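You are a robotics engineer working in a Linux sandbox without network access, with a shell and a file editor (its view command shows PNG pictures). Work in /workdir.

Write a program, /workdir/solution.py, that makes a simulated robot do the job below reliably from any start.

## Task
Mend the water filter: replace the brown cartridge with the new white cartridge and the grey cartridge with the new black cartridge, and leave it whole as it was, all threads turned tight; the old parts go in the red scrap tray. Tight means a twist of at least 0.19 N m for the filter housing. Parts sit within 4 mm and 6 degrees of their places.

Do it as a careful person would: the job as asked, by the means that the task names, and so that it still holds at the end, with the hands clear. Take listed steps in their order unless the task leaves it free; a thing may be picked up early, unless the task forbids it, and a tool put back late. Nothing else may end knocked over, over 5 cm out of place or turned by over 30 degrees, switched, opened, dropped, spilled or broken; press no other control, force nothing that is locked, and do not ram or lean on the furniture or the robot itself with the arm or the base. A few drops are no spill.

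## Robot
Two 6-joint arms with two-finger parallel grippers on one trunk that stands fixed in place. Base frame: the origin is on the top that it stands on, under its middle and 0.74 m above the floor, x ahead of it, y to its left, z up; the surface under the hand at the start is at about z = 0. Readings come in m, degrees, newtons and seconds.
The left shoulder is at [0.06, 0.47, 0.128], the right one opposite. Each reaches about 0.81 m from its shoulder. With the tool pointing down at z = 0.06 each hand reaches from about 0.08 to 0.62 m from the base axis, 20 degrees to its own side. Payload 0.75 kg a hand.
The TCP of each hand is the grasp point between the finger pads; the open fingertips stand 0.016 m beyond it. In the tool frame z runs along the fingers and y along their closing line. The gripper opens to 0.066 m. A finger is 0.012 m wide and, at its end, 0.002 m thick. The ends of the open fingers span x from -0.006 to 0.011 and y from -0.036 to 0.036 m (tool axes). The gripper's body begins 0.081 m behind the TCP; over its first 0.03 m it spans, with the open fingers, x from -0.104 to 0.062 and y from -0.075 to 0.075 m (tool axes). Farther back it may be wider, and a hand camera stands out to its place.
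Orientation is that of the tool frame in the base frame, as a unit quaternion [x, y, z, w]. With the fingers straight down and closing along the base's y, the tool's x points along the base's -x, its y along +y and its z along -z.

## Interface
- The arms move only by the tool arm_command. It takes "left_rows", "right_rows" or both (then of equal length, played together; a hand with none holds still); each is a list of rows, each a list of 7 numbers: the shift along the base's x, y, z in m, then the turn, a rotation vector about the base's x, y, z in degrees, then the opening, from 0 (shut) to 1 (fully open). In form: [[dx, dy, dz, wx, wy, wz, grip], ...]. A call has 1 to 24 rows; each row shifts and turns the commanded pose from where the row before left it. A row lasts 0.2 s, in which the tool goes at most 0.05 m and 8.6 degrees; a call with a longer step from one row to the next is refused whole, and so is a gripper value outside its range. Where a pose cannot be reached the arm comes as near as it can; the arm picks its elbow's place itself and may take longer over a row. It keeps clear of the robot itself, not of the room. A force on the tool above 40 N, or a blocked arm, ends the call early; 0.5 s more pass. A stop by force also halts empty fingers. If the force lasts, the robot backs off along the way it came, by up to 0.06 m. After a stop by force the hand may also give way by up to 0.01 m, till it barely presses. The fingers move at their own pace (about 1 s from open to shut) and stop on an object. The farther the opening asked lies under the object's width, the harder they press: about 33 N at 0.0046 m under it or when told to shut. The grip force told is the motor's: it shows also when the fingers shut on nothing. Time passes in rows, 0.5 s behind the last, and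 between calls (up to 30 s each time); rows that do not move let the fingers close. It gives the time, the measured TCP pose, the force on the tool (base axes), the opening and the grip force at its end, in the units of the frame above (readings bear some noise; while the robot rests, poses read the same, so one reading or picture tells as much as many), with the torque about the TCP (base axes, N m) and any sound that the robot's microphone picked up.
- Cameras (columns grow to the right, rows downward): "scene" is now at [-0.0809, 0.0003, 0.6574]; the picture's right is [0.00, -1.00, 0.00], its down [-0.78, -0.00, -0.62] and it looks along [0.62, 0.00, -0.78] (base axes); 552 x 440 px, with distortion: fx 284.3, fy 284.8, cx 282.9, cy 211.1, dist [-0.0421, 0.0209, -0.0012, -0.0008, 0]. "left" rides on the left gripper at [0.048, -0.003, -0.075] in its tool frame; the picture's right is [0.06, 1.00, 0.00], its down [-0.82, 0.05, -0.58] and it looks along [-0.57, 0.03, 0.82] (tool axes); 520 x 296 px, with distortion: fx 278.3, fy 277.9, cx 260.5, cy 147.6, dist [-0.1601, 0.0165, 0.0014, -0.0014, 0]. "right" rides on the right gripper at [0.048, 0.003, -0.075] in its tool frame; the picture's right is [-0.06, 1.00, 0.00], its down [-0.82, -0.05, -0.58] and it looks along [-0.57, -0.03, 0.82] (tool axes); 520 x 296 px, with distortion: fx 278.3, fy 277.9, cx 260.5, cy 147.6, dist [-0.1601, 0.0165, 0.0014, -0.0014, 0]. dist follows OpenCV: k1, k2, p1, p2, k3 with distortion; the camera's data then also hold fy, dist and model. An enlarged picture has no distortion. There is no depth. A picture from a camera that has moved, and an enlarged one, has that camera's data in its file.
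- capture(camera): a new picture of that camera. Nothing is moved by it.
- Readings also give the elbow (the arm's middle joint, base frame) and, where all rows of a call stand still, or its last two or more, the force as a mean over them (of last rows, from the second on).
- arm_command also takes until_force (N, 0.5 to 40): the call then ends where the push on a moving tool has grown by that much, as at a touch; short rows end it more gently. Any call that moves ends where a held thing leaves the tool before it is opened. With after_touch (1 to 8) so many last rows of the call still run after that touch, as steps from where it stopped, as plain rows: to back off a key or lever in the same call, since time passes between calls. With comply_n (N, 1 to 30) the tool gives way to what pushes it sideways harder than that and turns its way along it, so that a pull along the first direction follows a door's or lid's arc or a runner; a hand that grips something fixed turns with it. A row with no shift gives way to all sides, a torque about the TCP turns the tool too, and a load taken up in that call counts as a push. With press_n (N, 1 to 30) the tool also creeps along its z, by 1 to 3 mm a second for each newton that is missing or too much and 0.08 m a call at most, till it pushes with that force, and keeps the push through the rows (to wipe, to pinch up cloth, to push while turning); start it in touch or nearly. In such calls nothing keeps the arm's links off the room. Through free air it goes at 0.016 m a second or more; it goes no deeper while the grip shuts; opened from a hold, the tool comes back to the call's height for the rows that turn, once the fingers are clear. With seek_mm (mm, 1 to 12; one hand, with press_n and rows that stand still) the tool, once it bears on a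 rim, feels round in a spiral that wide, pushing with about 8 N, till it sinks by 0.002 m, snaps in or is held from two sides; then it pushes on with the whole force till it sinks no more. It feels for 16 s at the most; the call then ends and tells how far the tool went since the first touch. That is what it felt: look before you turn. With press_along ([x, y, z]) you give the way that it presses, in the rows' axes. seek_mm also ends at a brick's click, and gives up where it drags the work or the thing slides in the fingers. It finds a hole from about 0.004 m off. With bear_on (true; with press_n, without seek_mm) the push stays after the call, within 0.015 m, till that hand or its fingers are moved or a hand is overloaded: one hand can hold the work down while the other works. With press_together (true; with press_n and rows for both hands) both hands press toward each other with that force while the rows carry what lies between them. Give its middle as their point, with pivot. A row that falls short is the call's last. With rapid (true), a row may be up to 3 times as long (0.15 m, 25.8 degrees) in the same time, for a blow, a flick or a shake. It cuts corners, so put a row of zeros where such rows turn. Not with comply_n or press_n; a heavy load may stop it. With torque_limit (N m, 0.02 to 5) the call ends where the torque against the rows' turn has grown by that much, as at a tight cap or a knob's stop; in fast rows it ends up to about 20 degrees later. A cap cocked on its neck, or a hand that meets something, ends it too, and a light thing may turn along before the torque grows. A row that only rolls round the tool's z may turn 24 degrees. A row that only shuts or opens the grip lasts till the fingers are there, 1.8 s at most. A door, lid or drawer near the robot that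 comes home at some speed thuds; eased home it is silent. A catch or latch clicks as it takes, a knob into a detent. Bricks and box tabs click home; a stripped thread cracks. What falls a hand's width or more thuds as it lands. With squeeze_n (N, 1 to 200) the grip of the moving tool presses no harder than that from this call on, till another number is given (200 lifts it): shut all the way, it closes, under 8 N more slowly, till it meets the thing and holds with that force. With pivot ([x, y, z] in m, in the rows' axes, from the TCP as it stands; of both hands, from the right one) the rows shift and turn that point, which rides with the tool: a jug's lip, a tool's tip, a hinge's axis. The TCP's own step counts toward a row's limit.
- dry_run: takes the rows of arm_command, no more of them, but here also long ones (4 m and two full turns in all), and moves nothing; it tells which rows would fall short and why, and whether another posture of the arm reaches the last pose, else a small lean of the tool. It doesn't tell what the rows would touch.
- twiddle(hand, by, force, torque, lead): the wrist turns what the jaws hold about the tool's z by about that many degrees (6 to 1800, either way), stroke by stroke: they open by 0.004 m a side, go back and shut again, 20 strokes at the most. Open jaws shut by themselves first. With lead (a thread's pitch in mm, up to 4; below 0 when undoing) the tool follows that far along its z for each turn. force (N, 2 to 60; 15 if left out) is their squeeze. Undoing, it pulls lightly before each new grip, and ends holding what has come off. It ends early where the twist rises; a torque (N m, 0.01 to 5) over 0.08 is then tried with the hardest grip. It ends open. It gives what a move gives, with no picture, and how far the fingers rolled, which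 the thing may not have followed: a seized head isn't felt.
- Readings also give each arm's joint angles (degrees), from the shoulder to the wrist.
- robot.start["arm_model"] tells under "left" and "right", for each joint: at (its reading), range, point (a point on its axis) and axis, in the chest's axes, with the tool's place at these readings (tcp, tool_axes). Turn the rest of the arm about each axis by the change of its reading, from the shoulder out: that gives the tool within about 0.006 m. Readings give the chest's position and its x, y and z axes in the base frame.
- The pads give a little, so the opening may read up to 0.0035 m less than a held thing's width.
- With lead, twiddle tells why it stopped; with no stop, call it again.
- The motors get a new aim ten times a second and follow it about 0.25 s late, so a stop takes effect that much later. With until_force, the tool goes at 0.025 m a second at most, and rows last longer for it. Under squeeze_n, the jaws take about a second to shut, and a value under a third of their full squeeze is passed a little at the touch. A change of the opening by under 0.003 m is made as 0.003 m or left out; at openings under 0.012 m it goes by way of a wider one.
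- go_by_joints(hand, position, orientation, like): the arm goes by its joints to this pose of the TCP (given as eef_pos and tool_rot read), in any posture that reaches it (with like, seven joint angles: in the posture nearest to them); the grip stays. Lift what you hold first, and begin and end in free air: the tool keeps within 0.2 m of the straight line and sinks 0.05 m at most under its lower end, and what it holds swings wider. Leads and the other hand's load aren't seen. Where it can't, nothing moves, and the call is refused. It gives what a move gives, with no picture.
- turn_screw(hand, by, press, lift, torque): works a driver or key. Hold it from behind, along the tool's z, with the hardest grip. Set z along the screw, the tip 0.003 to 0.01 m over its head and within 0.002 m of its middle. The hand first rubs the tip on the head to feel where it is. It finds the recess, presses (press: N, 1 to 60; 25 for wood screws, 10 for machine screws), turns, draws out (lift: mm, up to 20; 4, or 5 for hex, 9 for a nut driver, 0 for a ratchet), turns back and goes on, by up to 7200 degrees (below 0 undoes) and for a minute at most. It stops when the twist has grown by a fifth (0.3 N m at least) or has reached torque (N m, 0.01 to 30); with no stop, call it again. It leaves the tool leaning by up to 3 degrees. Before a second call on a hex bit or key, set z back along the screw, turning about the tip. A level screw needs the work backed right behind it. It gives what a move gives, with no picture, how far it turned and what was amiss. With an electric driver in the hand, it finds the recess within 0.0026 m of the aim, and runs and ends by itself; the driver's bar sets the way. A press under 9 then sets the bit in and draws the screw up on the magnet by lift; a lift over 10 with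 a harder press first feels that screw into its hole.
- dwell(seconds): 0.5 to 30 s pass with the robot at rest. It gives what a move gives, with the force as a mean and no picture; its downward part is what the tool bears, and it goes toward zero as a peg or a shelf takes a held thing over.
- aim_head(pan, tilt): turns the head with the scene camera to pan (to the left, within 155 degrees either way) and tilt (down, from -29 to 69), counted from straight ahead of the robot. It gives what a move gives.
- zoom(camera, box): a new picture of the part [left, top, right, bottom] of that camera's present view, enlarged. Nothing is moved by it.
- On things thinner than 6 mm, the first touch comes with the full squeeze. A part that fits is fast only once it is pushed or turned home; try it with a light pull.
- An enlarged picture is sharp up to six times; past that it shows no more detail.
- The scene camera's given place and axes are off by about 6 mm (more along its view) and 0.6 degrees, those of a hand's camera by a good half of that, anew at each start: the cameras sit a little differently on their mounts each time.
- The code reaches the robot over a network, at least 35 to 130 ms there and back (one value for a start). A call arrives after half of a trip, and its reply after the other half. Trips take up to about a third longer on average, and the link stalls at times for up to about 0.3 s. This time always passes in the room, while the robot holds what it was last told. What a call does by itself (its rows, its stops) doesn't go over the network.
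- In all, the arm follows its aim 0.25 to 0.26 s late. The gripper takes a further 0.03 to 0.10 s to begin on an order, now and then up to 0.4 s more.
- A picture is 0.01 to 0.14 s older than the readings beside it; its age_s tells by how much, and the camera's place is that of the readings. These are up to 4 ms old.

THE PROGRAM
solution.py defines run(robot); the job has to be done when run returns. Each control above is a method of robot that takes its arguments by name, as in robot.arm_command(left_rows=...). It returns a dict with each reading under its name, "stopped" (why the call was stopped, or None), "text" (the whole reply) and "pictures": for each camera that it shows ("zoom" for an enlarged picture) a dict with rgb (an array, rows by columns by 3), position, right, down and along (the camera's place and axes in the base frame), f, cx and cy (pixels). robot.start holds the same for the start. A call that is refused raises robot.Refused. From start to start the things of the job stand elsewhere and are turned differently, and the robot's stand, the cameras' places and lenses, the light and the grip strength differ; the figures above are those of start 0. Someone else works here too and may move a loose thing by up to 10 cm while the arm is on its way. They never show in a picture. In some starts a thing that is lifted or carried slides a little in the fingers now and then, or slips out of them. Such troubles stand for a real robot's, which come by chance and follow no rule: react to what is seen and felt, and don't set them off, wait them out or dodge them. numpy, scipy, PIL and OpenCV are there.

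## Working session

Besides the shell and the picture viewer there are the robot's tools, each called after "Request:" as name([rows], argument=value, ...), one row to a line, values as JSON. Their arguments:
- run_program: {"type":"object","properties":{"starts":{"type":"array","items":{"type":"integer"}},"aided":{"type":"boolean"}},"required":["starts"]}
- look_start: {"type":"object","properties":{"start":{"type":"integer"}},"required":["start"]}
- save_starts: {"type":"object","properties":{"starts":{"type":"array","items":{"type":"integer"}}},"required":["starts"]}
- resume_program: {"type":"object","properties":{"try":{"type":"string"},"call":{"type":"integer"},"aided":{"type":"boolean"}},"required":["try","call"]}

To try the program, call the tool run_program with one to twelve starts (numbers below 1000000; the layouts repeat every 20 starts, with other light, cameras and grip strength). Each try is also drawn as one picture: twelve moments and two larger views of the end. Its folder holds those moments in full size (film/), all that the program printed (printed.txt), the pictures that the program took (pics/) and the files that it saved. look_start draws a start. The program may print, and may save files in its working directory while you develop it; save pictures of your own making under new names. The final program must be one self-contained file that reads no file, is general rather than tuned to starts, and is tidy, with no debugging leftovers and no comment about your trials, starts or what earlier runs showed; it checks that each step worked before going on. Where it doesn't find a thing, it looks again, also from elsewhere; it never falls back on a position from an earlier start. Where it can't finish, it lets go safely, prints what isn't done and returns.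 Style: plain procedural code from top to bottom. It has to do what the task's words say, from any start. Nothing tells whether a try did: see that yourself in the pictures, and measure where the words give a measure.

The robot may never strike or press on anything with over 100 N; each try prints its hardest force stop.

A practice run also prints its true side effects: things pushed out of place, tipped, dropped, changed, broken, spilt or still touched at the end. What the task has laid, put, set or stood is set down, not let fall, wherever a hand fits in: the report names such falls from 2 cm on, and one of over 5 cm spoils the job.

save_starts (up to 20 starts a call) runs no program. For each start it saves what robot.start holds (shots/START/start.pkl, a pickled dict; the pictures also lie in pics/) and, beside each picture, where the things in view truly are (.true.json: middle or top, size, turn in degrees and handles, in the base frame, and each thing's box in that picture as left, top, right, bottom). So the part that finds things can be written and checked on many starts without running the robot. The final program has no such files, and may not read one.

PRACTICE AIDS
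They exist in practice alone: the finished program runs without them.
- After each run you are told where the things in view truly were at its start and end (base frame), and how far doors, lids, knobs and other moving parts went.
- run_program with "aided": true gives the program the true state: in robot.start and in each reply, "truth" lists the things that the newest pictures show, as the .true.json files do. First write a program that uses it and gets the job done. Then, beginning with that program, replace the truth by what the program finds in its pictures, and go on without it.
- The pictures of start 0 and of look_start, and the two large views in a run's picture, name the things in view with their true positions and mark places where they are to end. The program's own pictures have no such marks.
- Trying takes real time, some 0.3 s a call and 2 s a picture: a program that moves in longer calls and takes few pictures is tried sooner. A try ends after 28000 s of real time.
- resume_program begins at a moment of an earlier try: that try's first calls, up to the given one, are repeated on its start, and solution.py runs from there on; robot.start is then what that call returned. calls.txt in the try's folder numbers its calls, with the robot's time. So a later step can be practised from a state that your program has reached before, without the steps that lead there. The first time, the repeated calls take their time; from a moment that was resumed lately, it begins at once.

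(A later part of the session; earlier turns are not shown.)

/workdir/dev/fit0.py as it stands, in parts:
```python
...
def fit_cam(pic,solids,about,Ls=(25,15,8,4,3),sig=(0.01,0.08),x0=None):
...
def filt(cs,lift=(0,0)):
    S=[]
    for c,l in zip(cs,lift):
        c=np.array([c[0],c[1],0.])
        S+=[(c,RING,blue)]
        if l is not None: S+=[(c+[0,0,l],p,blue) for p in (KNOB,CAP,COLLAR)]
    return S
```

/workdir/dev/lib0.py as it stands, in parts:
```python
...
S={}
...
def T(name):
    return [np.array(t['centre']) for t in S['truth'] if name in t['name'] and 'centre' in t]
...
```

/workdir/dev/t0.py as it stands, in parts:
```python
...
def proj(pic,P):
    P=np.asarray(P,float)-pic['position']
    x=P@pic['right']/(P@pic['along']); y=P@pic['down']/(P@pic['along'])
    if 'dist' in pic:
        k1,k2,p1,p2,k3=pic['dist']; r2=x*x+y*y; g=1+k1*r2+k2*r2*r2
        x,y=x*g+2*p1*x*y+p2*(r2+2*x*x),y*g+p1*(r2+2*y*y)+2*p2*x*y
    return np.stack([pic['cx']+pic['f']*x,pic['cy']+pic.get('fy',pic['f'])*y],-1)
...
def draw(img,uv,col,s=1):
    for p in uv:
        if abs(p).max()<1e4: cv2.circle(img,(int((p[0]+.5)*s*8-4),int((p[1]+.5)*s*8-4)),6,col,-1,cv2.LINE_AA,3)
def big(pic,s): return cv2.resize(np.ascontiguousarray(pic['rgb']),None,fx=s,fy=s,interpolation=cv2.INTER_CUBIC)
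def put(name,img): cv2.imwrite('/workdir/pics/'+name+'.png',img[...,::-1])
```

Request:
run_program(starts=[0,5,8,12,18,19], aided=true)

```text
start 0: the program ran to its end; ended at 137 s after 147 calls; force stops 0; side effects: none; picture: runs/012_start0/film.png
truly, at the start (base frame, m): white cartridge middle [0.144, 0.128, 0.06], turned 6.0 degrees; black cartridge middle [0.356, 0.31, 0.06], turned 30.0 degrees; filter housing middle [0.33, 0.16, 0.115], turned -90.0 degrees; filter housing middle [0.33, 0.02, 0.115], turned -90.0 degrees; white filter cover middle [0.33, 0.09, 0.176], turned -90.0 degrees; brown cartridge middle [0.33, 0.16, 0.096], turned -90.0 degrees; grey cartridge middle [0.33, 0.02, 0.096], turned -90.0 degrees; red scrap tray top [0.27, -0.22, 0.004], turned -90.0 degrees; leaflet middle [0.569, 0.396, 0.133], turned -100.0 degrees; red scrap tray middle [0.27, -0.22, 0.02], turned -90.0 degrees
truly, at the end (base frame, m): white cartridge middle [0.144, 0.128, 0.06], turned 6.0 degrees; black cartridge middle [0.356, 0.31, 0.06], turned 30.0 degrees; filter housing middle [0.33, 0.16, 0.115], turned -90.0 degrees; filter housing middle [0.33, 0.02, 0.115], turned -90.0 degrees; white filter cover middle [0.318, 0.598, 0.036], turned 1.0 degrees; brown cartridge middle [0.33, 0.16, 0.096], turned -90.0 degrees; grey cartridge middle [0.33, 0.02, 0.096], turned -90.0 degrees; red scrap tray top [0.27, -0.22, 0.004], turned -90.0 degrees; leaflet middle [0.569, 0.396, 0.133], turned -100.0 degrees; red scrap tray middle [0.27, -0.22, 0.02], turned -90.0 degrees
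tilt 2
18  12.9 [0.3315 0.0909 0.2059] z [ 0.001 -0.041 -0.999] F [8.5, -11.9, 1.2] T [0.33, 0.16, -0.11] op 0.0154 33.3 None []
20  15.1 [0.3306 0.0924 0.2971] z [ 0.017 -0.059 -0.998] F [-11.5, 15.6, -14.4] T [-0.19, -0.22, 0.03] op 0.0154 33.2 None ['heard: pop']
     T white filter cover [0.33, 0.091, 0.267] -90.0 2
26  24.6 [0.3196 0.5989 0.0669] z [ 0.04   0.002 -0.999] F [-2.0, -0.8, -1.3] T [0.34, -0.33, -0.01] op 0.0154 33.2 stopped in row 5 (left hand): the force on the tool changed by as much as was asked; the commanded pose now lies on the row's line, as far along as the tool got ["stopped in row 5 (left hand): the force on the tool changed by as much as was asked; the commanded pose now lies on the row's line, as far along as the tool got"]
     T white filter cover [0.318, 0.598, 0.036] 1.0 0

start 5: the program ran to its end; ended at 146 s after 147 calls; force stops 0; side effects: none; picture: runs/012_start5/film.png
truly, at the start (base frame, m): white cartridge middle [0.422, 0.033, 0.06], turned -120.0 degrees; black cartridge middle [0.281, 0.277, 0.06], turned -124.0 degrees; filter housing middle [0.33, 0.06, 0.115], turned -90.0 degrees; filter housing middle [0.33, -0.08, 0.115], turned -90.0 degrees; white filter cover middle [0.33, -0.01, 0.176], turned -90.0 degrees; brown cartridge middle [0.33, 0.06, 0.096], turned -90.0 degrees; grey cartridge middle [0.33, -0.08, 0.096], turned -90.0 degrees; red scrap tray top [0.27, -0.32, 0.004], turned -90.0 degrees; red scrap tray middle [0.27, -0.32, 0.02], turned -90.0 degrees
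truly, at the end (base frame, m): white cartridge middle [0.422, 0.033, 0.06], turned -120.0 degrees; black cartridge middle [0.281, 0.277, 0.06], turned -124.0 degrees; filter housing middle [0.33, 0.06, 0.115], turned -90.0 degrees; filter housing middle [0.33, -0.08, 0.115], turned -90.0 degrees; white filter cover middle [0.49, -0.452, 0.036], turned -122.0 degrees; brown cartridge middle [0.33, 0.06, 0.096], turned -90.0 degrees; grey cartridge middle [0.33, -0.08, 0.096], turned -90.0 degrees; red scrap tray top [0.27, -0.32, 0.004], turned -90.0 degrees; red scrap tray middle [0.27, -0.32, 0.02], turned -90.0 degrees; leaflet middle [0.619, 0.335, 0.133], turned -97.0 degrees
tilt 22
18  16.0 [ 0.3306 -0.0108  0.2072] z [ 0.001  0.38  -0.925] F [0.4, -1.8, 5.7] T [-0.05, 0.08, 0.27] op 0.0157 32.4 None []
20  18.2 [ 0.3282 -0.0108  0.2796] z [-0.005  0.369 -0.929] F [-11.4, -15.8, -11.8] T [0.19, -0.09, -0.02] op 0.0153 33.1 None ['heard: pop']
     T white filter cover [0.328, -0.01, 0.248] -92.0 2
26  27.6 [ 0.492  -0.4489  0.0705] z [ 0.208  0.329 -0.921] F [-0.5, 0.6, -0.1] T [-0.13, -0.35, -0.12] op 0.0153 33.3 stopped in row 5 (right hand): the force on the tool changed by as much as was asked; the commanded pose now lies on the row's line, as far along as the tool got ["stopped in row 5 (right hand): the force on the tool changed by as much as was asked; the commanded pose now lies on the row's line, as far along as the tool got"]
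     T white filter cover [0.49, -0.452, 0.036] -122.0 0

start 8: the program ran to its end; ended at 150 s after 147 calls; force stops 0; side effects: none; picture: runs/012_start8/film.png
truly, at the start (base frame, m): white cartridge middle [0.271, 0.007, 0.06], turned 177.0 degrees; black cartridge middle [0.339, 0.21, 0.06], turned 14.0 degrees; filter housing middle [0.38, 0.06, 0.115], turned -90.0 degrees; filter housing middle [0.38, -0.08, 0.115], turned -90.0 degrees; white filter cover middle [0.38, -0.01, 0.176], turned -90.0 degrees; brown cartridge middle [0.38, 0.06, 0.096], turned -90.0 degrees; grey cartridge middle [0.38, -0.08, 0.096], turned -90.0 degrees; red scrap tray top [0.32, -0.32, 0.004], turned -90.0 degrees; red scrap tray middle [0.32, -0.32, 0.02], turned -90.0 degrees
truly, at the end (base frame, m): white cartridge middle [0.271, 0.007, 0.06], turned 177.0 degrees; black cartridge middle [0.339, 0.21, 0.06], turned 14.0 degrees; filter housing middle [0.38, 0.06, 0.115], turned -90.0 degrees; filter housing middle [0.38, -0.08, 0.115], turned -90.0 degrees; white filter cover middle [0.496, -0.443, 0.036], turned -121.0 degrees; brown cartridge middle [0.38, 0.06, 0.096], turned -90.0 degrees; grey cartridge middle [0.38, -0.08, 0.096], turned -90.0 degrees; red scrap tray top [0.32, -0.32, 0.004], turned -90.0 degrees; red scrap tray middle [0.32, -0.32, 0.02], turned -90.0 degrees
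tilt 30
18  15.2 [ 0.3785 -0.0089  0.2094] z [-0.     0.504 -0.864] F [1.6, -0.4, 10.7] T [-0.31, 0.02, 0.19] op 0.0154 33.3 None []
20  17.6 [ 0.3785 -0.0074  0.2799] z [-0.01   0.49  -0.872] F [-13.7, -14.3, -11.9] T [0.17, -0.07, -0.03] op 0.0154 32.9 None ['heard: pop']
     T white filter cover [0.38, -0.009, 0.246] -91.0 1
26  27.4 [ 0.4926 -0.4476  0.0737] z [ 0.273  0.44  -0.855] F [-4.7, 1.3, -1.3] T [0.01, -0.5, -0.21] op 0.0154 32.9 stopped in row 5 (right hand): the force on the tool changed by as much as was asked; the commanded pose now lies on the row's line, as far along as the tool got ["stopped in row 5 (right hand): the force on the tool changed by as much as was asked; the commanded pose now lies on the row's line, as far along as the tool got"]
     T white filter cover [0.496, -0.443, 0.036] -121.0 0

start 12: the program ran to its end; ended at 141 s after 147 calls; force stops 0; side effects: none; picture: runs/012_start12/film.png
truly, at the start (base frame, m): white cartridge middle [0.387, 0.315, 0.06], turned -67.0 degrees; black cartridge middle [0.203, 0.133, 0.06], turned 126.0 degrees; filter housing middle [0.38, 0.11, 0.115], turned -90.0 degrees; filter housing middle [0.38, -0.03, 0.115], turned -90.0 degrees; white filter cover middle [0.38, 0.04, 0.176], turned -90.0 degrees; brown cartridge middle [0.38, 0.11, 0.096], turned -90.0 degrees; grey cartridge middle [0.38, -0.03, 0.096], turned -90.0 degrees; red scrap tray top [0.32, -0.27, 0.004], turned -90.0 degrees; red scrap tray middle [0.32, -0.27, 0.02], turned -90.0 degrees; leaflet middle [0.596, 0.281, 0.133], turned -100.0 degrees
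truly, at the end (base frame, m): white cartridge middle [0.387, 0.315, 0.06], turned -67.0 degrees; black cartridge middle [0.203, 0.133, 0.06], turned 126.0 degrees; filter housing middle [0.38, 0.11, 0.115], turned -90.0 degrees; filter housing middle [0.38, -0.03, 0.115], turned -90.0 degrees; white filter cover middle [0.322, 0.585, 0.036], turned -1.0 degrees; brown cartridge middle [0.38, 0.11, 0.096], turned -90.0 degrees; grey cartridge middle [0.38, -0.03, 0.096], turned -90.0 degrees; red scrap tray top [0.32, -0.27, 0.004], turned -90.0 degrees; red scrap tray middle [0.32, -0.27, 0.02], turned -90.0 degrees
tilt 24
18  16.3 [0.3784 0.0415 0.211 ] z [ 0.007 -0.411 -0.912] F [-1.4, 2.1, 3.0] T [0.13, -0.16, 0.15] op 0.0155 33.1 None []
20  18.6 [0.3781 0.0405 0.2878] z [ 0.003 -0.408 -0.913] F [-11.0, 12.3, -11.3] T [-0.2, -0.11, 0.0] op 0.0153 33.0 None ['heard: pop']
     T white filter cover [0.381, 0.038, 0.253] -90.0 1
26  28.5 [0.3216 0.5999 0.0704] z [ 0.416  0.005 -0.909] F [1.5, 0.8, -0.9] T [0.3, -0.33, 0.14] op 0.0155 33.1 stopped in row 5 (left hand): the force on the tool changed by as much as was asked; the commanded pose now lies on the row's line, as far along as the tool got ["stopped in row 5 (left hand): the force on the tool changed by as much as was asked; the commanded pose now lies on the row's line, as far along as the tool got"]
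     T white filter cover [0.322, 0.585, 0.036] -1.0 0

start 18: the program ran to its end; ended at 145 s after 147 calls; force stops 0; side effects: none; picture: runs/012_start18/film.png
truly, at the start (base frame, m): white cartridge middle [0.168, 0.107, 0.06], turned 0.0 degrees; black cartridge middle [0.222, -0.009, 0.06], turned 119.0 degrees; filter housing middle [0.38, 0.01, 0.115], turned -90.0 degrees; filter housing middle [0.38, -0.13, 0.115], turned -90.0 degrees; white filter cover middle [0.38, -0.06, 0.176], turned -90.0 degrees; brown cartridge middle [0.38, 0.01, 0.096], turned -90.0 degrees; grey cartridge middle [0.38, -0.13, 0.096], turned -90.0 degrees; red scrap tray top [0.32, -0.37, 0.004], turned -90.0 degrees; red scrap tray middle [0.32, -0.37, 0.02], turned -90.0 degrees; leaflet middle [0.604, 0.232, 0.133], turned -86.0 degrees
truly, at the end (base frame, m): white cartridge middle [0.168, 0.107, 0.06], turned 0.0 degrees; black cartridge middle [0.222, -0.009, 0.06], turned 119.0 degrees; filter housing middle [0.38, 0.01, 0.115], turned -90.0 degrees; filter housing middle [0.38, -0.13, 0.115], turned -90.0 degrees; white filter cover middle [0.489, -0.445, 0.036], turned -120.0 degrees; brown cartridge middle [0.38, 0.01, 0.096], turned -90.0 degrees; grey cartridge middle [0.38, -0.13, 0.096], turned -90.0 degrees; red scrap tray top [0.32, -0.37, 0.004], turned -90.0 degrees; red scrap tray middle [0.32, -0.37, 0.02], turned -90.0 degrees
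tilt 20
18  16.0 [ 0.379  -0.06    0.2108] z [ 0.007  0.35  -0.937] F [-2.3, -3.1, 0.9] T [0.18, -0.21, 0.01] op 0.0154 33.0 None []
20  18.3 [ 0.3786 -0.0601  0.2888] z [ 0.004  0.344 -0.939] F [-11.5, -13.2, -12.7] T [0.16, -0.23, -0.06] op 0.0154 32.6 None ['heard: pop']
     T white filter cover [0.38, -0.059, 0.254] -91.0 2
26  27.3 [ 0.4927 -0.4481  0.0786] z [ 0.186  0.297 -0.937] F [-0.3, -0.1, 0.5] T [-0.08, -0.37, -0.07] op 0.0154 33.2 stopped in row 4 (right hand): the force on the tool changed by as much as was asked; the commanded pose now lies on the row's line, as far along as the tool got ["stopped in row 4 (right hand): the force on the tool changed by as much as was asked; the commanded pose now lies on the row's line, as far along as the tool got"]
     T white filter cover [0.489, -0.445, 0.036] -120.0 0

start 19: the program ran to its end; ended at 153 s after 147 calls; force stops 0; side effects: none; picture: runs/012_start19/film.png
truly, at the start (base frame, m): white cartridge middle [0.142, 0.119, 0.06], turned -34.0 degrees; black cartridge middle [0.314, 0.225, 0.06], turned 103.0 degrees; filter housing middle [0.33, 0.06, 0.115], turned -90.0 degrees; filter housing middle [0.33, -0.08, 0.115], turned -90.0 degrees; white filter cover middle [0.33, -0.01, 0.176], turned -90.0 degrees; brown cartridge middle [0.33, 0.06, 0.096], turned -90.0 degrees; grey cartridge middle [0.33, -0.08, 0.096], turned -90.0 degrees; red scrap tray top [0.27, -0.32, 0.004], turned -90.0 degrees; red scrap tray middle [0.27, -0.32, 0.02], turned -90.0 degrees; leaflet middle [0.568, 0.214, 0.133], turned -77.0 degrees
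truly, at the end (base frame, m): white cartridge middle [0.142, 0.119, 0.06], turned -34.0 degrees; black cartridge middle [0.314, 0.225, 0.06], turned 103.0 degrees; filter housing middle [0.33, 0.06, 0.115], turned -90.0 degrees; filter housing middle [0.33, -0.08, 0.115], turned -90.0 degrees; white filter cover middle [0.494, -0.464, 0.036], turned -120.0 degrees; brown cartridge middle [0.33, 0.06, 0.096], turned -90.0 degrees; grey cartridge middle [0.33, -0.08, 0.096], turned -90.0 degrees; red scrap tray top [0.27, -0.32, 0.004], turned -90.0 degrees; red scrap tray middle [0.27, -0.32, 0.02], turned -90.0 degrees
tilt 22
18  16.8 [ 0.3333 -0.0118  0.2114] z [ 0.019  0.387 -0.922] F [2.8, 1.5, 4.9] T [-0.03, 0.07, -0.04] op 0.0157 33.2 None []
20  19.2 [ 0.3284 -0.0109  0.2884] z [ 0.004  0.38  -0.925] F [-10.6, -15.8, -12.6] T [0.17, -0.12, 0.0] op 0.0154 33.4 None ['heard: pop']
     T white filter cover [0.325, -0.008, 0.252] -88.0 2
26  28.9 [ 0.4949 -0.4509  0.0775] z [ 0.216  0.329 -0.919] F [-0.2, 0.8, 1.0] T [0.03, 0.05, 0.01] op 0.0159 33.0 stopped in row 5 (right hand): the force on the tool changed by as much as was asked; the commanded pose now lies on the row's line, as far along as the tool got ["stopped in row 5 (right hand): the force on the tool changed by as much as was asked; the commanded pose now lies on the row's line, as far along as the tool got"]
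     T white filter cover [0.494, -0.464, 0.036] -120.0 0
```

```bash
cd /workdir; ls runs; for d in $(ls -d runs/* | tail -6); do echo $d; cut -c1-170 $d/printed.txt; done
```

```text
002_start1
003_start1
004_start0
005_start0
006_start0
007_start0
008_start0
009_start0
010_start0
011_start0
012_start0
012_start12
012_start18
012_start19
012_start5
012_start8
runs/012_start0
tilt 2
18  12.9 [0.3315 0.0909 0.2059] z [ 0.001 -0.041 -0.999] F [8.5, -11.9, 1.2] T [0.33, 0.16, -0.11] op 0.0154 33.3 None []
20  15.1 [0.3306 0.0924 0.2971] z [ 0.017 -0.059 -0.998] F [-11.5, 15.6, -14.4] T [-0.19, -0.22, 0.03] op 0.0154 33.2 None ['heard: pop']
     T white filter cover [0.33, 0.091, 0.267] -90.0 2
26  24.6 [0.3196 0.5989 0.0669] z [ 0.04   0.002 -0.999] F [-2.0, -0.8, -1.3] T [0.34, -0.33, -0.01] op 0.0154 33.2 stopped in row 5 (left hand): the force on the tool ch
     T white filter cover [0.318, 0.598, 0.036] 1.0 0
runs/012_start12
tilt 24
18  16.3 [0.3784 0.0415 0.211 ] z [ 0.007 -0.411 -0.912] F [-1.4, 2.1, 3.0] T [0.13, -0.16, 0.15] op 0.0155 33.1 None []
20  18.6 [0.3781 0.0405 0.2878] z [ 0.003 -0.408 -0.913] F [-11.0, 12.3, -11.3] T [-0.2, -0.11, 0.0] op 0.0153 33.0 None ['heard: pop']
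     T white filter cover [0.381, 0.038, 0.253] -90.0 1
26  28.5 [0.3216 0.5999 0.0704] z [ 0.416  0.005 -0.909] F [1.5, 0.8, -0.9] T [0.3, -0.33, 0.14] op 0.0155 33.1 stopped in row 5 (left hand): the force on the tool change
     T white filter cover [0.322, 0.585, 0.036] -1.0 0
runs/012_start18
tilt 20
18  16.0 [ 0.379  -0.06    0.2108] z [ 0.007  0.35  -0.937] F [-2.3, -3.1, 0.9] T [0.18, -0.21, 0.01] op 0.0154 33.0 None []
20  18.3 [ 0.3786 -0.0601  0.2888] z [ 0.004  0.344 -0.939] F [-11.5, -13.2, -12.7] T [0.16, -0.23, -0.06] op 0.0154 32.6 None ['heard: pop']
     T white filter cover [0.38, -0.059, 0.254] -91.0 2
26  27.3 [ 0.4927 -0.4481  0.0786] z [ 0.186  0.297 -0.937] F [-0.3, -0.1, 0.5] T [-0.08, -0.37, -0.07] op 0.0154 33.2 stopped in row 4 (right hand): the force on the too
     T white filter cover [0.489, -0.445, 0.036] -120.0 0
runs/012_start19
tilt 22
18  16.8 [ 0.3333 -0.0118  0.2114] z [ 0.019  0.387 -0.922] F [2.8, 1.5, 4.9] T [-0.03, 0.07, -0.04] op 0.0157 33.2 None []
20  19.2 [ 0.3284 -0.0109  0.2884] z [ 0.004  0.38  -0.925] F [-10.6, -15.8, -12.6] T [0.17, -0.12, 0.0] op 0.0154 33.4 None ['heard: pop']
     T white filter cover [0.325, -0.008, 0.252] -88.0 2
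26  28.9 [ 0.4949 -0.4509  0.0775] z [ 0.216  0.329 -0.919] F [-0.2, 0.8, 1.0] T [0.03, 0.05, 0.01] op 0.0159 33.0 stopped in row 5 (right hand): the force on the tool ch
     T white filter cover [0.494, -0.464, 0.036] -120.0 0
runs/012_start5
tilt 22
18  16.0 [ 0.3306 -0.0108  0.2072] z [ 0.001  0.38  -0.925] F [0.4, -1.8, 5.7] T [-0.05, 0.08, 0.27] op 0.0157 32.4 None []
20  18.2 [ 0.3282 -0.0108  0.2796] z [-0.005  0.369 -0.929] F [-11.4, -15.8, -11.8] T [0.19, -0.09, -0.02] op 0.0153 33.1 None ['heard: pop']
     T white filter cover [0.328, -0.01, 0.248] -92.0 2
26  27.6 [ 0.492  -0.4489  0.0705] z [ 0.208  0.329 -0.921] F [-0.5, 0.6, -0.1] T [-0.13, -0.35, -0.12] op 0.0153 33.3 stopped in row 5 (right hand): the force on the too
     T white filter cover [0.49, -0.452, 0.036] -122.0 0
runs/012_start8
tilt 30
18  15.2 [ 0.3785 -0.0089  0.2094] z [-0.     0.504 -0.864] F [1.6, -0.4, 10.7] T [-0.31, 0.02, 0.19] op 0.0154 33.3 None []
20  17.6 [ 0.3785 -0.0074  0.2799] z [-0.01   0.49  -0.872] F [-13.7, -14.3, -11.9] T [0.17, -0.07, -0.03] op 0.0154 32.9 None ['heard: pop']
     T white filter cover [0.38, -0.009, 0.246] -91.0 1
26  27.4 [ 0.4926 -0.4476  0.0737] z [ 0.273  0.44  -0.855] F [-4.7, 1.3, -1.3] T [0.01, -0.5, -0.21] op 0.0154 32.9 stopped in row 5 (right hand): the force on the tool 
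     T white filter cover [0.496, -0.443, 0.036] -121.0 0
```

```bash
cd /workdir
cat > /tmp/a.py <<'E'
import sys; sys.path.insert(0,'/workdir/dev')
from fit0 import *
import fit0
views=[]
for s in (0,5,8,12,18,19):
    L=pickle.load(open(f'runs/012_start{s}/log.pkl','rb'))
    C=[t['centre'] for t in L[-1][4] if 'cover' in t['name']][0]; cs=[(C[0],C[1]+0.07),(C[0],C[1]-0.07)]
    for l in L:
        if l[0] in('cal','housing','filter'):
            about=np.array(l[3][l[1]+'_eef_pos']) if l[0]=='cal' else np.array([C[0],C[1],0.1])
            try: x,r,U,sd=fit_cam(l[2],filt(cs),about,sig=(0.01,0.08) if l[0]=='cal' else (0.01,0.01),Ls=(30,20,12,8,4,3))
            except Exception as e: print('fail',s,l[0]); continue
            views.append(dict(s=s,tag=l[0],cam=l[1],pic=l[2],about=about,x=x,cs=cs,r=l[3],n=len(r),med=np.median(abs(r)),sd=sd))
pickle.dump(views,open('/tmp/views.pkl','wb'))
for v in views:
    if v['s'] in (0,): print(v['s'],v['cam'],v['about'].round(2),(v['x'][:3]*1e3).round(1),np.degrees(v['x'][3:]).round(1),v['n'],round(v['med'],2),(v['sd'][:3]*1e3).round(1))
E
time python3 /tmp/a.py
```

```text
0 scenezoom [0.33 0.09 0.1 ] [-1.4  5.8 -5.1] [-0.   0.8  0. ] 292 0.77 [0.4 0.1 0.6]
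0 scenezoom [0.33 0.09 0.1 ] [-5.5  3.8  1.4] [0.1 0.4 0. ] 145 0.4 [0.9 0.2 0.8]
0 scenezoom [0.33 0.09 0.1 ] [-4.8  6.2  1.5] [ 0.1  0.4 -0.4] 139 0.43 [0.7 0.1 0.9]
0 left [0.21 0.2  0.31] [-6.9 -3.7  9.6] [-0.6  2.4  1.9] 284 0.61 [1.1 0.9 0.8]
0 left [0.27 0.22 0.34] [-4.7 -1.6 13.7] [0.2 1.5 2.1] 217 0.49 [1.2 0.9 1.3]
0 left [0.19 0.11 0.3 ] [-4.6 -2.8  7.1] [-1.2  2.2  1.3] 297 0.75 [1.  1.1 0.6]
0 left [0.22 0.12 0.3 ] [-5.5 -2.7  6.9] [-0.9  1.8  1.4] 295 0.78 [0.8 1.1 0.6]
0 left [0.17 0.13 0.32] [-4.9 -5.9  8.5] [-0.6  2.4  1.6] 307 0.66 [1.3 1.2 0.8]
0 left [0.33 0.36 0.33] [-1.7  6.5  9.5] [-0.5 -0.1  1.7] 328 0.7 [1.3 0.9 1.2]
0 left [0.26 0.26 0.29] [-5.9  1.9 11.7] [-0.3  1.   1.9] 274 0.44 [0.8 0.6 0.9]
0 left [0.31 0.11 0.31] [ -2.  -12.2   7. ] [2.1 1.7 1.3] 211 0.61 [0.8 1.  0.8]
0 left [0.33 0.11 0.28] [-6.6  0.2 11.7] [0.7 0.7 3.6] 194 0.65 [0.6 1.  0.7]
0 left [0.14 0.13 0.33] [-5.1 -5.7  9.6] [-0.6  2.7  1.6] 292 0.6 [1.6 1.6 1. ]
0 left [0.39 0.22 0.32] [-1.7  2.2 12.2] [ 0.  -0.8  1.1] 260 0.46 [0.8 0.7 0.8]
0 left [0.33 0.2  0.3 ] [-3.5  1.2  9.6] [-0.1  0.2  1.3] 280 0.63 [0.6 0.6 0.7]
0 left [0.28 0.15 0.3 ] [-3.4 -4.8  8.9] [0.  2.2 2.2] 254 0.66 [0.7 0.8 0.7]
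0 left [0.28 0.11 0.29] [-6.1 -2.4  5.2] [-1.3  1.   1.1] 241 1.02 [0.7 0.8 0.4]
0 left [0.3  0.16 0.29] [-5.4 -1.7 10.5] [0.5 0.6 1.8] 220 0.68 [0.7 0.7 0.9]
0 left [0.33 0.16 0.32] [-0.8  2.3 14.2] [0.5 0.3 0.7] 200 0.6 [0.8 0.9 1.2]
0 right [ 0.24 -0.05  0.31] [-9.  12.5  3.7] [ 1.1  2.3 -2.7] 265 0.5 [0.9 0.8 0.9]
0 right [ 0.29 -0.07  0.31] [-8.  10.3  5.4] [ 1.4  2.4 -2.7] 230 0.48 [0.8 0.7 1. ]
0 right [ 0.24 -0.13  0.29] [-12.    6.2   8.8] [ 1.8  2.3 -2.9] 261 0.38 [1.1 0.9 1. ]
0 right [ 0.2  -0.2   0.33] [-13.9   7.5  11. ] [ 1.7  2.4 -2.8] 287 0.39 [1.7 1.2 1.5]
0 right [ 0.23 -0.06  0.32] [-10.   12.2   5.5] [ 1.2  2.7 -2.8] 257 0.43 [1.  0.8 1. ]
0 right [ 0.31 -0.14  0.31] [-7.6  7.5  6.1] [ 1.7  1.5 -2.2] 282 0.53 [1.  0.8 1. ]
0 right [0.15 0.02 0.33] [-5.6 16.3  2. ] [ 1.2  2.7 -2. ] 306 0.66 [1.3 1.6 1.1]
0 right [ 0.26 -0.07  0.28] [-10.8   8.4   5.4] [ 1.4  2.2 -2.9] 261 0.48 [0.7 0.6 0.8]
0 right [ 0.39 -0.15  0.31] [-5.5  1.  11.9] [ 1.5  0.8 -2.2] 227 0.4 [1.2 1.2 1.3]
0 right [ 0.27 -0.17  0.28] [-8.8  6.6  5.4] [ 2.2  1.7 -2.6] 277 0.44 [1.1 0.8 0.9]
0 right [ 0.29 -0.15  0.28] [-8.   4.   6.4] [ 2.1  1.8 -2.6] 275 0.42 [0.9 0.7 0.8]
0 right [ 0.2  -0.09  0.3 ] [-11.6   9.6   3.7] [ 1.7  2.6 -2.4] 282 0.43 [1.1 0.8 0.9]
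0 right [ 0.34 -0.2   0.3 ] [-3.4  4.8  8.4] [ 2.1  1.4 -2.2] 286 0.48 [1.3 0.9 1.2]
0 right [ 0.38 -0.13  0.33] [-8.2  2.  13.5] [ 0.8  0.7 -2. ] 192 0.4 [1.4 1.2 1.8]
0 right [ 0.18 -0.18  0.33] [-15.5  10.3   7.9] [ 1.5  2.2 -2.6] 275 0.41 [1.7 1.2 1.6]
0 right [ 0.25 -0.17  0.34] [-10.3   9.5  10. ] [ 1.7  2.1 -2.4] 274 0.44 [1.5 1.1 1.4]
real	0m20.055s
user	0m19.316s
sys	0m0.545s
```

```bash
cd /workdir; cat > dev/fit1.py <<'E'
import sys; sys.path.insert(0,'/workdir/dev')
from t0 import *
def lathe(profile,n=48):
    a=np.arange(n)*2*np.pi/n
    return np.array([[r*np.cos(t),r*np.sin(t),z] for z,r in profile for t in a])
def slab(hx,hy,corner,levels):
    out=[]
    for z,inset in levels:
        for k,(sx,sy) in enumerate(((1,1),(-1,1),(-1,-1),(1,-1))):
            for t in np.linspace(0,np.pi/2,7)+k*np.pi/2:
                r=max(corner-inset,1e-5)
                out.append([sx*(hx-corner)+r*np.cos(t),sy*(hy-corner)+r*np.sin(t),z])
    return np.array(out)
D0=dict(kr=.0205,cr=.031,cz0=.102,cz1=.112,cr2=.027,cz2=.116,lr=.0395,lz1=.016,lr2=.030,lz2=.026,rr=.039,rz0=.030,rz1=.036,
        hx=.008,hy=.040,hz0=.054,hr=.003,vx=.049,vy=.119,vz=.054,vc=.012,ve=.005,bias=0.,ktop=.134,lz0=0.)
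def shapes(d):
    e=d['ve']; hr=d['hr']
    return dict(
     housing=[('blue',lathe([(d['cz2'],d['kr']),(d['ktop'],d['kr'])])),('blue',lathe([(d['cz0'],d['cr']),(d['cz1'],d['cr']),(d['cz2'],d['cr2'])])),
              (None,lathe([(d['lz2'],.0305),(d['cz0'],.0305)])),('blue',lathe([(d['lz0'],d['lr']),(d['lz1'],d['lr']),(d['lz2'],d['lr2'])]))],
     socket=[('blue',lathe([(d['rz0'],d['rr']),(d['rz1'],d['rr'])])),(None,lathe([(.036,.034),(.060,.034)]))],
     post=[(None,lathe([(.03,.012),(.18,.011)]))],
     cover=[('blue',slab(d['hx'],d['hy'],hr,[(d['hz0'],0),(.072-hr,0),(.072-.3*hr,.3*hr),(.072,hr)])),
            ('white',slab(d['vx'],d['vy'],d['vc'],[(0,0),(d['vz']-e,0),(d['vz']-.3*e,.3*e),(d['vz'],e)]))])
def tone(c):
    l=np.log(c+12.); return np.stack([l[...,0]-l[...,1],l[...,2]-l[...,1],l.mean(-1)],-1)
def like(t,kind):
    if kind=='blue': return (t[...,1]-t[...,0]>0.85)&(t[...,1]>0.1)
    if kind=='green': return (t[...,0]<-0.45)&(t[...,1]<-0.1)
    if kind=='white': return (abs(t[...,0])<0.22)&(abs(t[...,1])<0.4)&(t[...,2]>4.2)
    return t[...,2]>0
def flat(pic,P):
    c=(P-pic['position'])@np.stack([pic['right'],pic['down'],pic['along']],1); return c[:,:2]/np.maximum(c[:,2:],1e-3)
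def rim(pic,V,gap=3):
    xy=flat(pic,V); idx=cv2.convexHull(xy.astype(np.float32)*100,returnPoints=False)[:,0]; nxt=np.roll(idx,-1)
    ln=np.linalg.norm(xy[nxt]-xy[idx],axis=1)*pic['f']; cum=np.r_[0,np.cumsum(ln)]
    n=int(np.clip(cum[-1]/gap,12,200)); s=(np.arange(n)+.5)*cum[-1]/n; k=np.searchsorted(cum,s)-1
    return idx[k],nxt[k],((s-cum[k])/ln[k])[:,None],xy[idx]
def depth_in(hull,xy):
    e=np.roll(hull,-1,0)-hull; e=e/(np.linalg.norm(e,axis=1)[:,None]+1e-12)
    return (e[None,:,0]*(xy[:,None,1]-hull[None,:,1])-e[None,:,1]*(xy[:,None,0]-hull[None,:,0])).min(1)
def find_edges(img,uv,nrm,kind,L):
    t=np.arange(-L-4,L+5.); xy=(uv[:,None]+t[None,:,None]*nrm[:,None]).astype(np.float32)
    c=cv2.remap(img,xy[...,0],xy[...,1],cv2.INTER_LINEAR,borderValue=(np.nan,)*3)
    ci=(c[:,1:-7]+c[:,2:-6])/2; co=(c[:,6:-2]+c[:,7:-1])/2; ti,to=tone(ci),tone(co)
    near=np.linalg.norm((tone(c[:,3:-5])-tone(c[:,5:-3]))*[1,1,.5],axis=-1)
    step=np.linalg.norm((ti-to)*[1,1,.0 if kind=='white' else .5],axis=-1)
    good=like(ti,kind)&(step>0.2)&(to[...,2]>3.9)
    if kind in('blue','green'): good&=~like(to,kind)
    score=np.where(good,near*np.exp(-(t[4:-4]/L)**2),0); score=np.nan_to_num(score); j=score.argmax(1); i=np.arange(len(uv))
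    for _ in range(2):
        w=c[i[:,None],j[:,None]+np.arange(1,8)]; a,b=ci[i,j],co[i,j]; d=a-b
        frac=np.clip(((w-b[:,None])*d[:,None]).sum(-1)/((d*d).sum(-1)[:,None]+1e-6),0,1)
        e=t[j+4]-3.5+frac.sum(1); j=np.clip(np.round(np.nan_to_num(e)).astype(int)+L,0,2*L)
    return e,(score.max(1)>0)&np.isfinite(e)
def moved(pic,x,about):
    R=Rot.from_rotvec(x[3:]).as_matrix(); q=dict(pic)
    q['position']=about+R@(pic['position']-about)+x[:3]
    for k in ('right','down','along'): q[k]=R@pic[k]
    return q
def world(bodies,SH): return [(bi,kind,V@R.T+p) for bi,(name,p,R) in enumerate(bodies) for kind,V in SH[name]]
def measure(q,pieces,L):
    img=q['rgb'].astype(np.float32); rims=[rim(q,V) for _,_,V in pieces]
    dist=[np.linalg.norm(V.mean(0)-q['position']) for _,_,V in pieces]; out=[]
    for i,(bi,kind,V) in enumerate(pieces):
        if kind is None: continue
        a,b,w,_=rims[i]; P=V[a]*(1-w)+V[b]*w; xy=flat(q,P); k=np.linalg.norm(xy,axis=1)<1.2
        for j,(_,kj,_) in enumerate(pieces):
            if j!=i and (kj==kind or dist[j]<dist[i]): k&=depth_in(rims[j][3],xy)<-3/q['f']
        if not k.any(): continue
        a,b,w,P=a[k],b[k],w[k],P[k]
        uv=proj(q,P); tg=proj(q,P+1e-3*(V[b]-V[a]))-uv; n=np.stack([tg[:,1],-tg[:,0]],-1); n/=np.linalg.norm(n,axis=1)[:,None]
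        e,ok=find_edges(img,uv,n,kind,L)
        out.append((i,a[ok],b[ok],w[ok],n[ok],(uv+e[:,None]*n)[ok]))
    return out
def points(M,pieces): return np.concatenate([pieces[i][2][a]*(1-w)+pieces[i][2][b]*w for i,a,b,w,n,U in M])
def lin(q,M,pieces,about):
    P=points(M,pieces); N=np.concatenate([m[4] for m in M]); U=np.concatenate([m[5] for m in M]); uv=proj(q,P)
    g=np.stack([((proj(q,P+1e-5*e)-uv)*N).sum(1)/1e-5 for e in np.eye(3)],1)
    return ((uv-U)*N).sum(1),-np.hstack([g,np.cross(P-about,g)]),g,P
def comp(x,dx): return np.r_[x[:3]+dx[:3],(Rot.from_rotvec(dx[3:])*Rot.from_rotvec(x[3:])).as_rotvec()]
def fit_cam(pic,bodies,SH,about,x,sig,Ls=(6,4,3),bias=0):
    pieces=world(bodies,SH); W0=np.diag(1/np.repeat(sig,3)**2)
    for L in Ls:
        M=measure(moved(pic,x,about),pieces,L)
        for it in range(3):
            r,J,g,P=lin(moved(pic,x,about),M,pieces,about+x[:3]); r=r+bias; sc=max(.5,L/5); w=1/(1+(r/sc)**2)/sc**2*0.15
            H=J.T@(J*w[:,None])+W0; x=comp(x,-np.linalg.solve(H,J.T@(w*r)+W0@x))
    return x,M,r,H
I3=np.eye(3)
def filt(cs,cover=False):
    B=[('post',np.r_[np.mean(cs,0),0],I3)]
    for c in cs: B+=[('socket',np.r_[c,0],I3),('housing',np.r_[c,.048],I3)]
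    if cover: B+=[('cover',np.r_[np.mean(cs,0),.14],I3)]
    return B
def overlay(q,bodies,SH,M,s=1.5):
    im=big(q,s)
    for bi,kind,V in world(bodies,SH):
        if kind:
            a,b,w,_=rim(q,V); P=V[a]*(1-w)+V[b]*w; P=P[np.linalg.norm(flat(q,P),axis=1)<1.3]
            if len(P): draw(im,proj(q,P),(255,255,0),s)
    for m in M: draw(im,m[5],(255,0,0),s)
    return im
def sheet(name,ims,cols):
    h=max(i.shape[0] for i in ims); w=max(i.shape[1] for i in ims); rows=-(-len(ims)//cols); S=np.zeros((h*rows,w*cols,3),np.uint8)
    for k,i in enumerate(ims): S[k//cols*h:k//cols*h+i.shape[0],k%cols*w:k%cols*w+i.shape[1]]=i
    put(name,S)
E
cat > /tmp/b.py <<'E'
import sys; sys.path.insert(0,'/workdir/dev')
from fit1 import *
views=pickle.load(open('/tmp/views.pkl','rb'))
d=dict(D0); keys=['kr','cr','cz0','cz1','cr2','lr','lz1','lz2','rr','rz0','rz1','ktop','bias']
for it in range(4):
    SH=shapes(d); A=np.zeros((len(keys),)*2); b=np.zeros(len(keys)); rs=[]
    SHk=[shapes({**d,k:d[k]+1e-5}) for k in keys]
    for v in views:
        B=filt(v['cs']); sig=np.array([.015,.08] if v['tag']=='cal' else [.006,.01])
        x,M,r,H=fit_cam(v['pic'],B,SH,v['about'],v['x'],sig,bias=d['bias']); v['x']=x; v['H']=H; v['M']=M; v['med']=np.median(abs(r)); v['n']=len(r)
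        q=moved(v['pic'],x,v['about']); r,J,g,P=lin(q,M,world(B,SH),v['about']+x[:3]); r=r+d['bias']
        K=np.stack([((points(M,world(B,s))-P)*g).sum(1)/1e-5 if k!='bias' else np.ones(len(r)) for k,s in zip(keys,SHk)],1)
        w=1/(1+(r/.6)**2)/.36*.15; C=J.T@(K*w[:,None]); Hi=np.linalg.inv(H)
        A+=K.T@(K*w[:,None])-C.T@Hi@C; b+=K.T@(w*r); rs.append(v['med'])
    A+=np.diag([1/(.002 if k!='bias' else .5)**2 for k in keys]); dd=-np.linalg.solve(A,b)
    for k,e in zip(keys,dd): d[k]+=e
    print(np.mean(rs).round(3),{k:round(float(d[k]),4) for k in keys})
pickle.dump(views,open('/tmp/views2.pkl','wb')); pickle.dump(d,open('/tmp/d.pkl','wb'))
sheet('z',[overlay(moved(v['pic'],v['x'],v['about']),filt(v['cs']),SH,v['M'],1.0) for v in [views[i] for i in (1,5,22,37,45,60,72,80,100)]],3)
E
time python3 /tmp/b.py
```

```text
0.256 {'kr': 0.0203, 'cr': 0.0305, 'cz0': 0.0967, 'cz1': 0.1076, 'cr2': 0.0231, 'lr': 0.0391, 'lz1': 0.0131, 'lz2': 0.026, 'rr': 0.038, 'rz0': 0.0261, 'rz1': 0.036, 'ktop': 0.1298, 'bias': -0.2119}
0.22 {'kr': 0.0199, 'cr': 0.0295, 'cz0': 0.194, 'cz1': 0.2044, 'cr2': 0.0915, 'lr': 0.0382, 'lz1': 0.1094, 'lz2': 0.026, 'rr': 0.0368, 'rz0': 0.1233, 'rz1': 0.036, 'ktop': 0.2262, 'bias': 0.4349}
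nan {'kr': 0.02, 'cr': 0.0294, 'cz0': 0.194, 'cz1': 0.2043, 'cr2': 0.0936, 'lr': 0.0386, 'lz1': 0.1094, 'lz2': 0.026, 'rr': 0.0379, 'rz0': 0.1233, 'rz1': 0.0371, 'ktop': 0.2269, 'bias': 0.1017}
nan {'kr': 0.0198, 'cr': 0.0286, 'cz0': 0.194, 'cz1': 0.2038, 'cr2': 0.0948, 'lr': 0.0386, 'lz1': 0.1094, 'lz2': 0.026, 'rr': 0.0388, 'rz0': 0.1233, 'rz1': 0.0357, 'ktop': 0.2264, 'bias': -0.1461}
numpy/_core/fromnumeric.py:3860: RuntimeWarning: Mean of empty slice.
  return _methods._mean(a, axis=axis, dtype=dtype,
numpy/_core/_methods.py:144: RuntimeWarning: invalid value encountered in scalar divide
  ret = ret.dtype.type(ret / rcount)

real	0m24.235s
user	0m23.441s
sys	0m0.536s
```

View /workdir/pics/z.png

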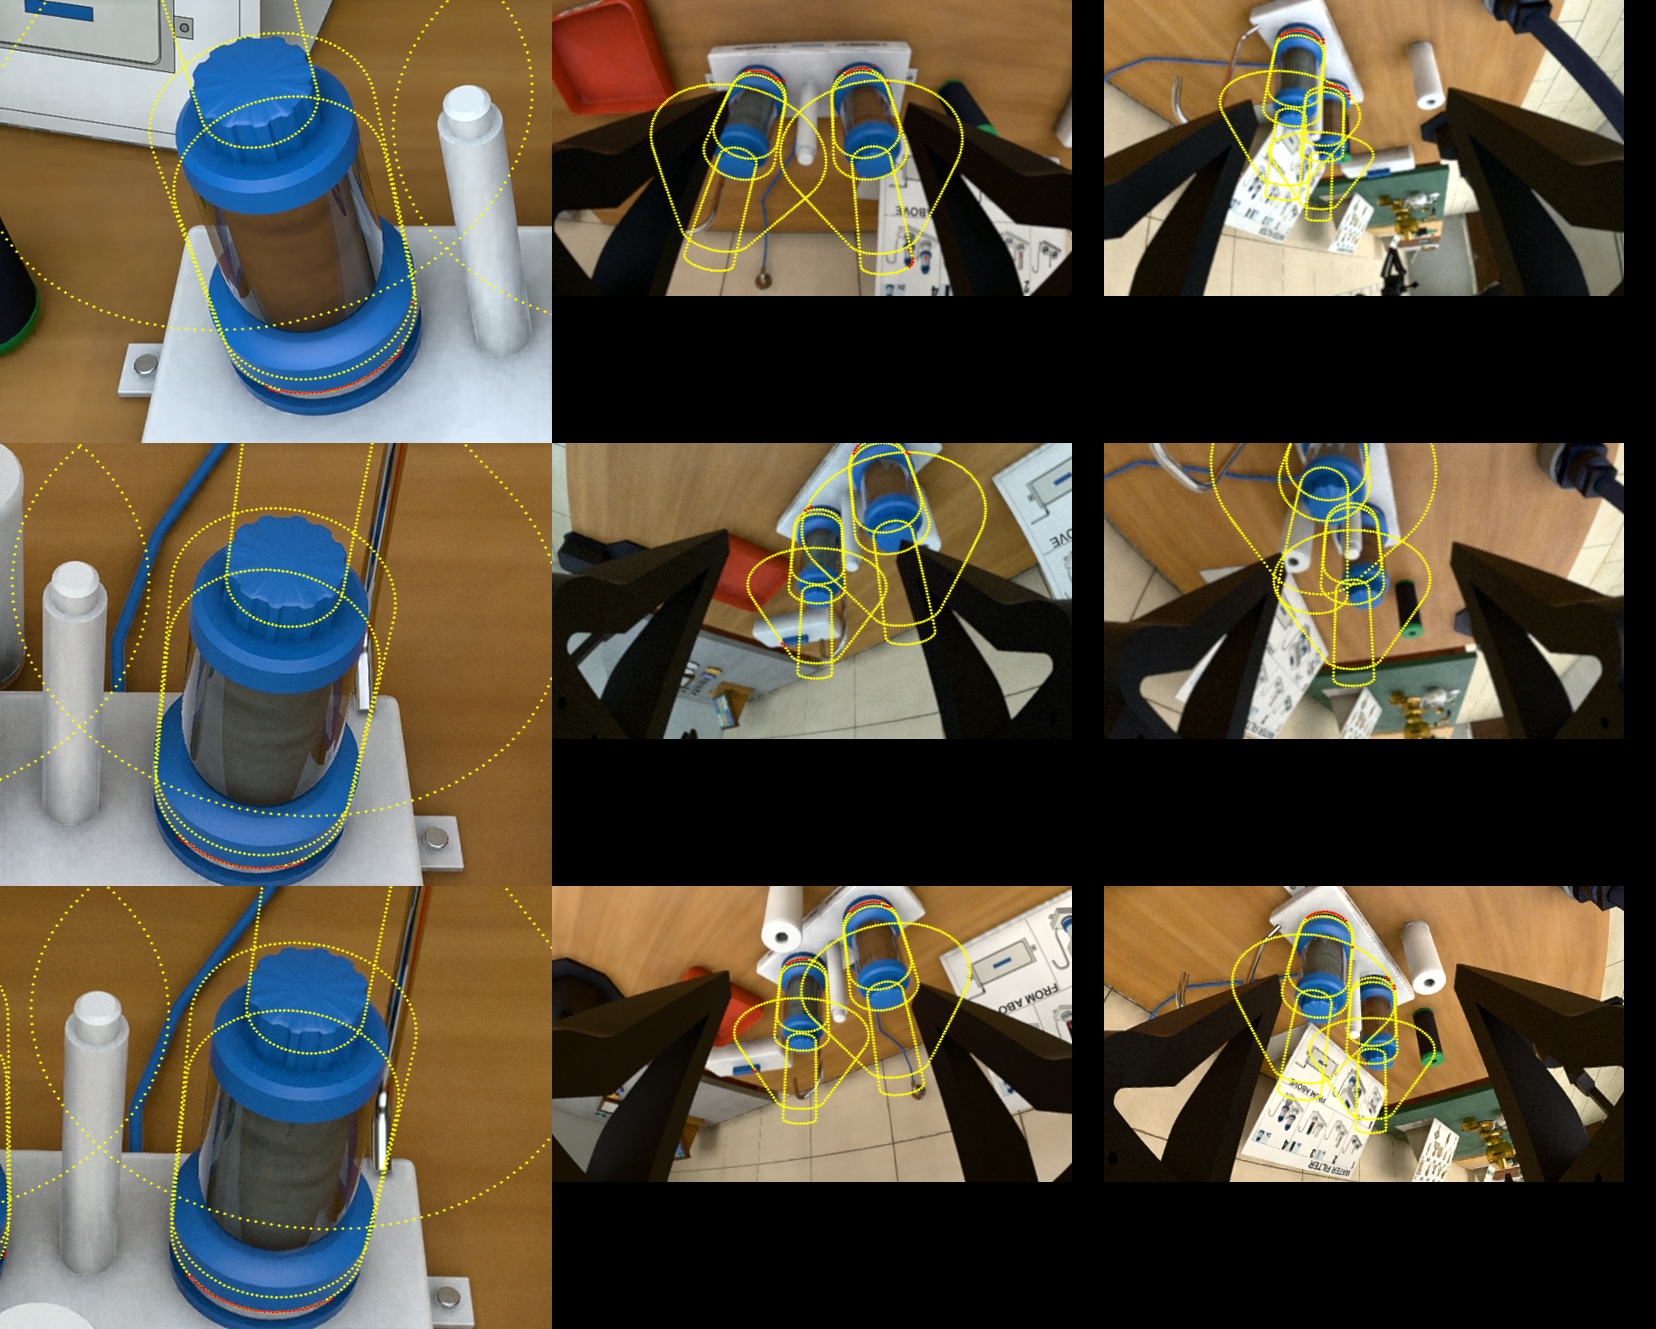

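```bash
cd /workdir; sed -i "s/,'ktop','bias'\]/,'lz0','bias']/; s/'cr2','lr'/'lr'/; s/,'lz2','rr'/,'rr'/; s/b+=K.T@(w\*r);/b+=K.T@(w*r)-C.T@Hi@(J.T@(w*r)+x\/np.repeat(sig,3)**2);/; s/range(4)/range(5)/; s/(1,5,22,37,45,60,72,80,100)\]\],3/(1,5,22,37,45,72)]],3/" /tmp/b.py; time python3 /tmp/b.py
```

```text
0.256 {'kr': 0.0202, 'cr': 0.0305, 'cz0': 0.1009, 'cz1': 0.1117, 'lr': 0.0391, 'lz1': 0.0174, 'rr': 0.0379, 'rz0': 0.0303, 'rz1': 0.036, 'lz0': 0.0002, 'bias': -0.1953}
0.208 {'kr': 0.0203, 'cr': 0.0303, 'cz0': 0.1004, 'cz1': 0.1116, 'lr': 0.039, 'lz1': 0.0176, 'rr': 0.0377, 'rz0': 0.0303, 'rz1': 0.036, 'lz0': 0.0005, 'bias': -0.2953}
0.219 {'kr': 0.0203, 'cr': 0.0303, 'cz0': 0.1002, 'cz1': 0.1114, 'lr': 0.039, 'lz1': 0.0175, 'rr': 0.0376, 'rz0': 0.0302, 'rz1': 0.036, 'lz0': 0.001, 'bias': -0.3544}
0.227 {'kr': 0.0204, 'cr': 0.0303, 'cz0': 0.1001, 'cz1': 0.1114, 'lr': 0.039, 'lz1': 0.0175, 'rr': 0.0376, 'rz0': 0.0301, 'rz1': 0.036, 'lz0': 0.0017, 'bias': -0.3915}
0.228 {'kr': 0.0205, 'cr': 0.0303, 'cz0': 0.1, 'cz1': 0.1113, 'lr': 0.039, 'lz1': 0.0175, 'rr': 0.0376, 'rz0': 0.0301, 'rz1': 0.036, 'lz0': 0.0025, 'bias': -0.4047}
real	0m30.340s
user	0m29.998s
sys	0m0.206s
```

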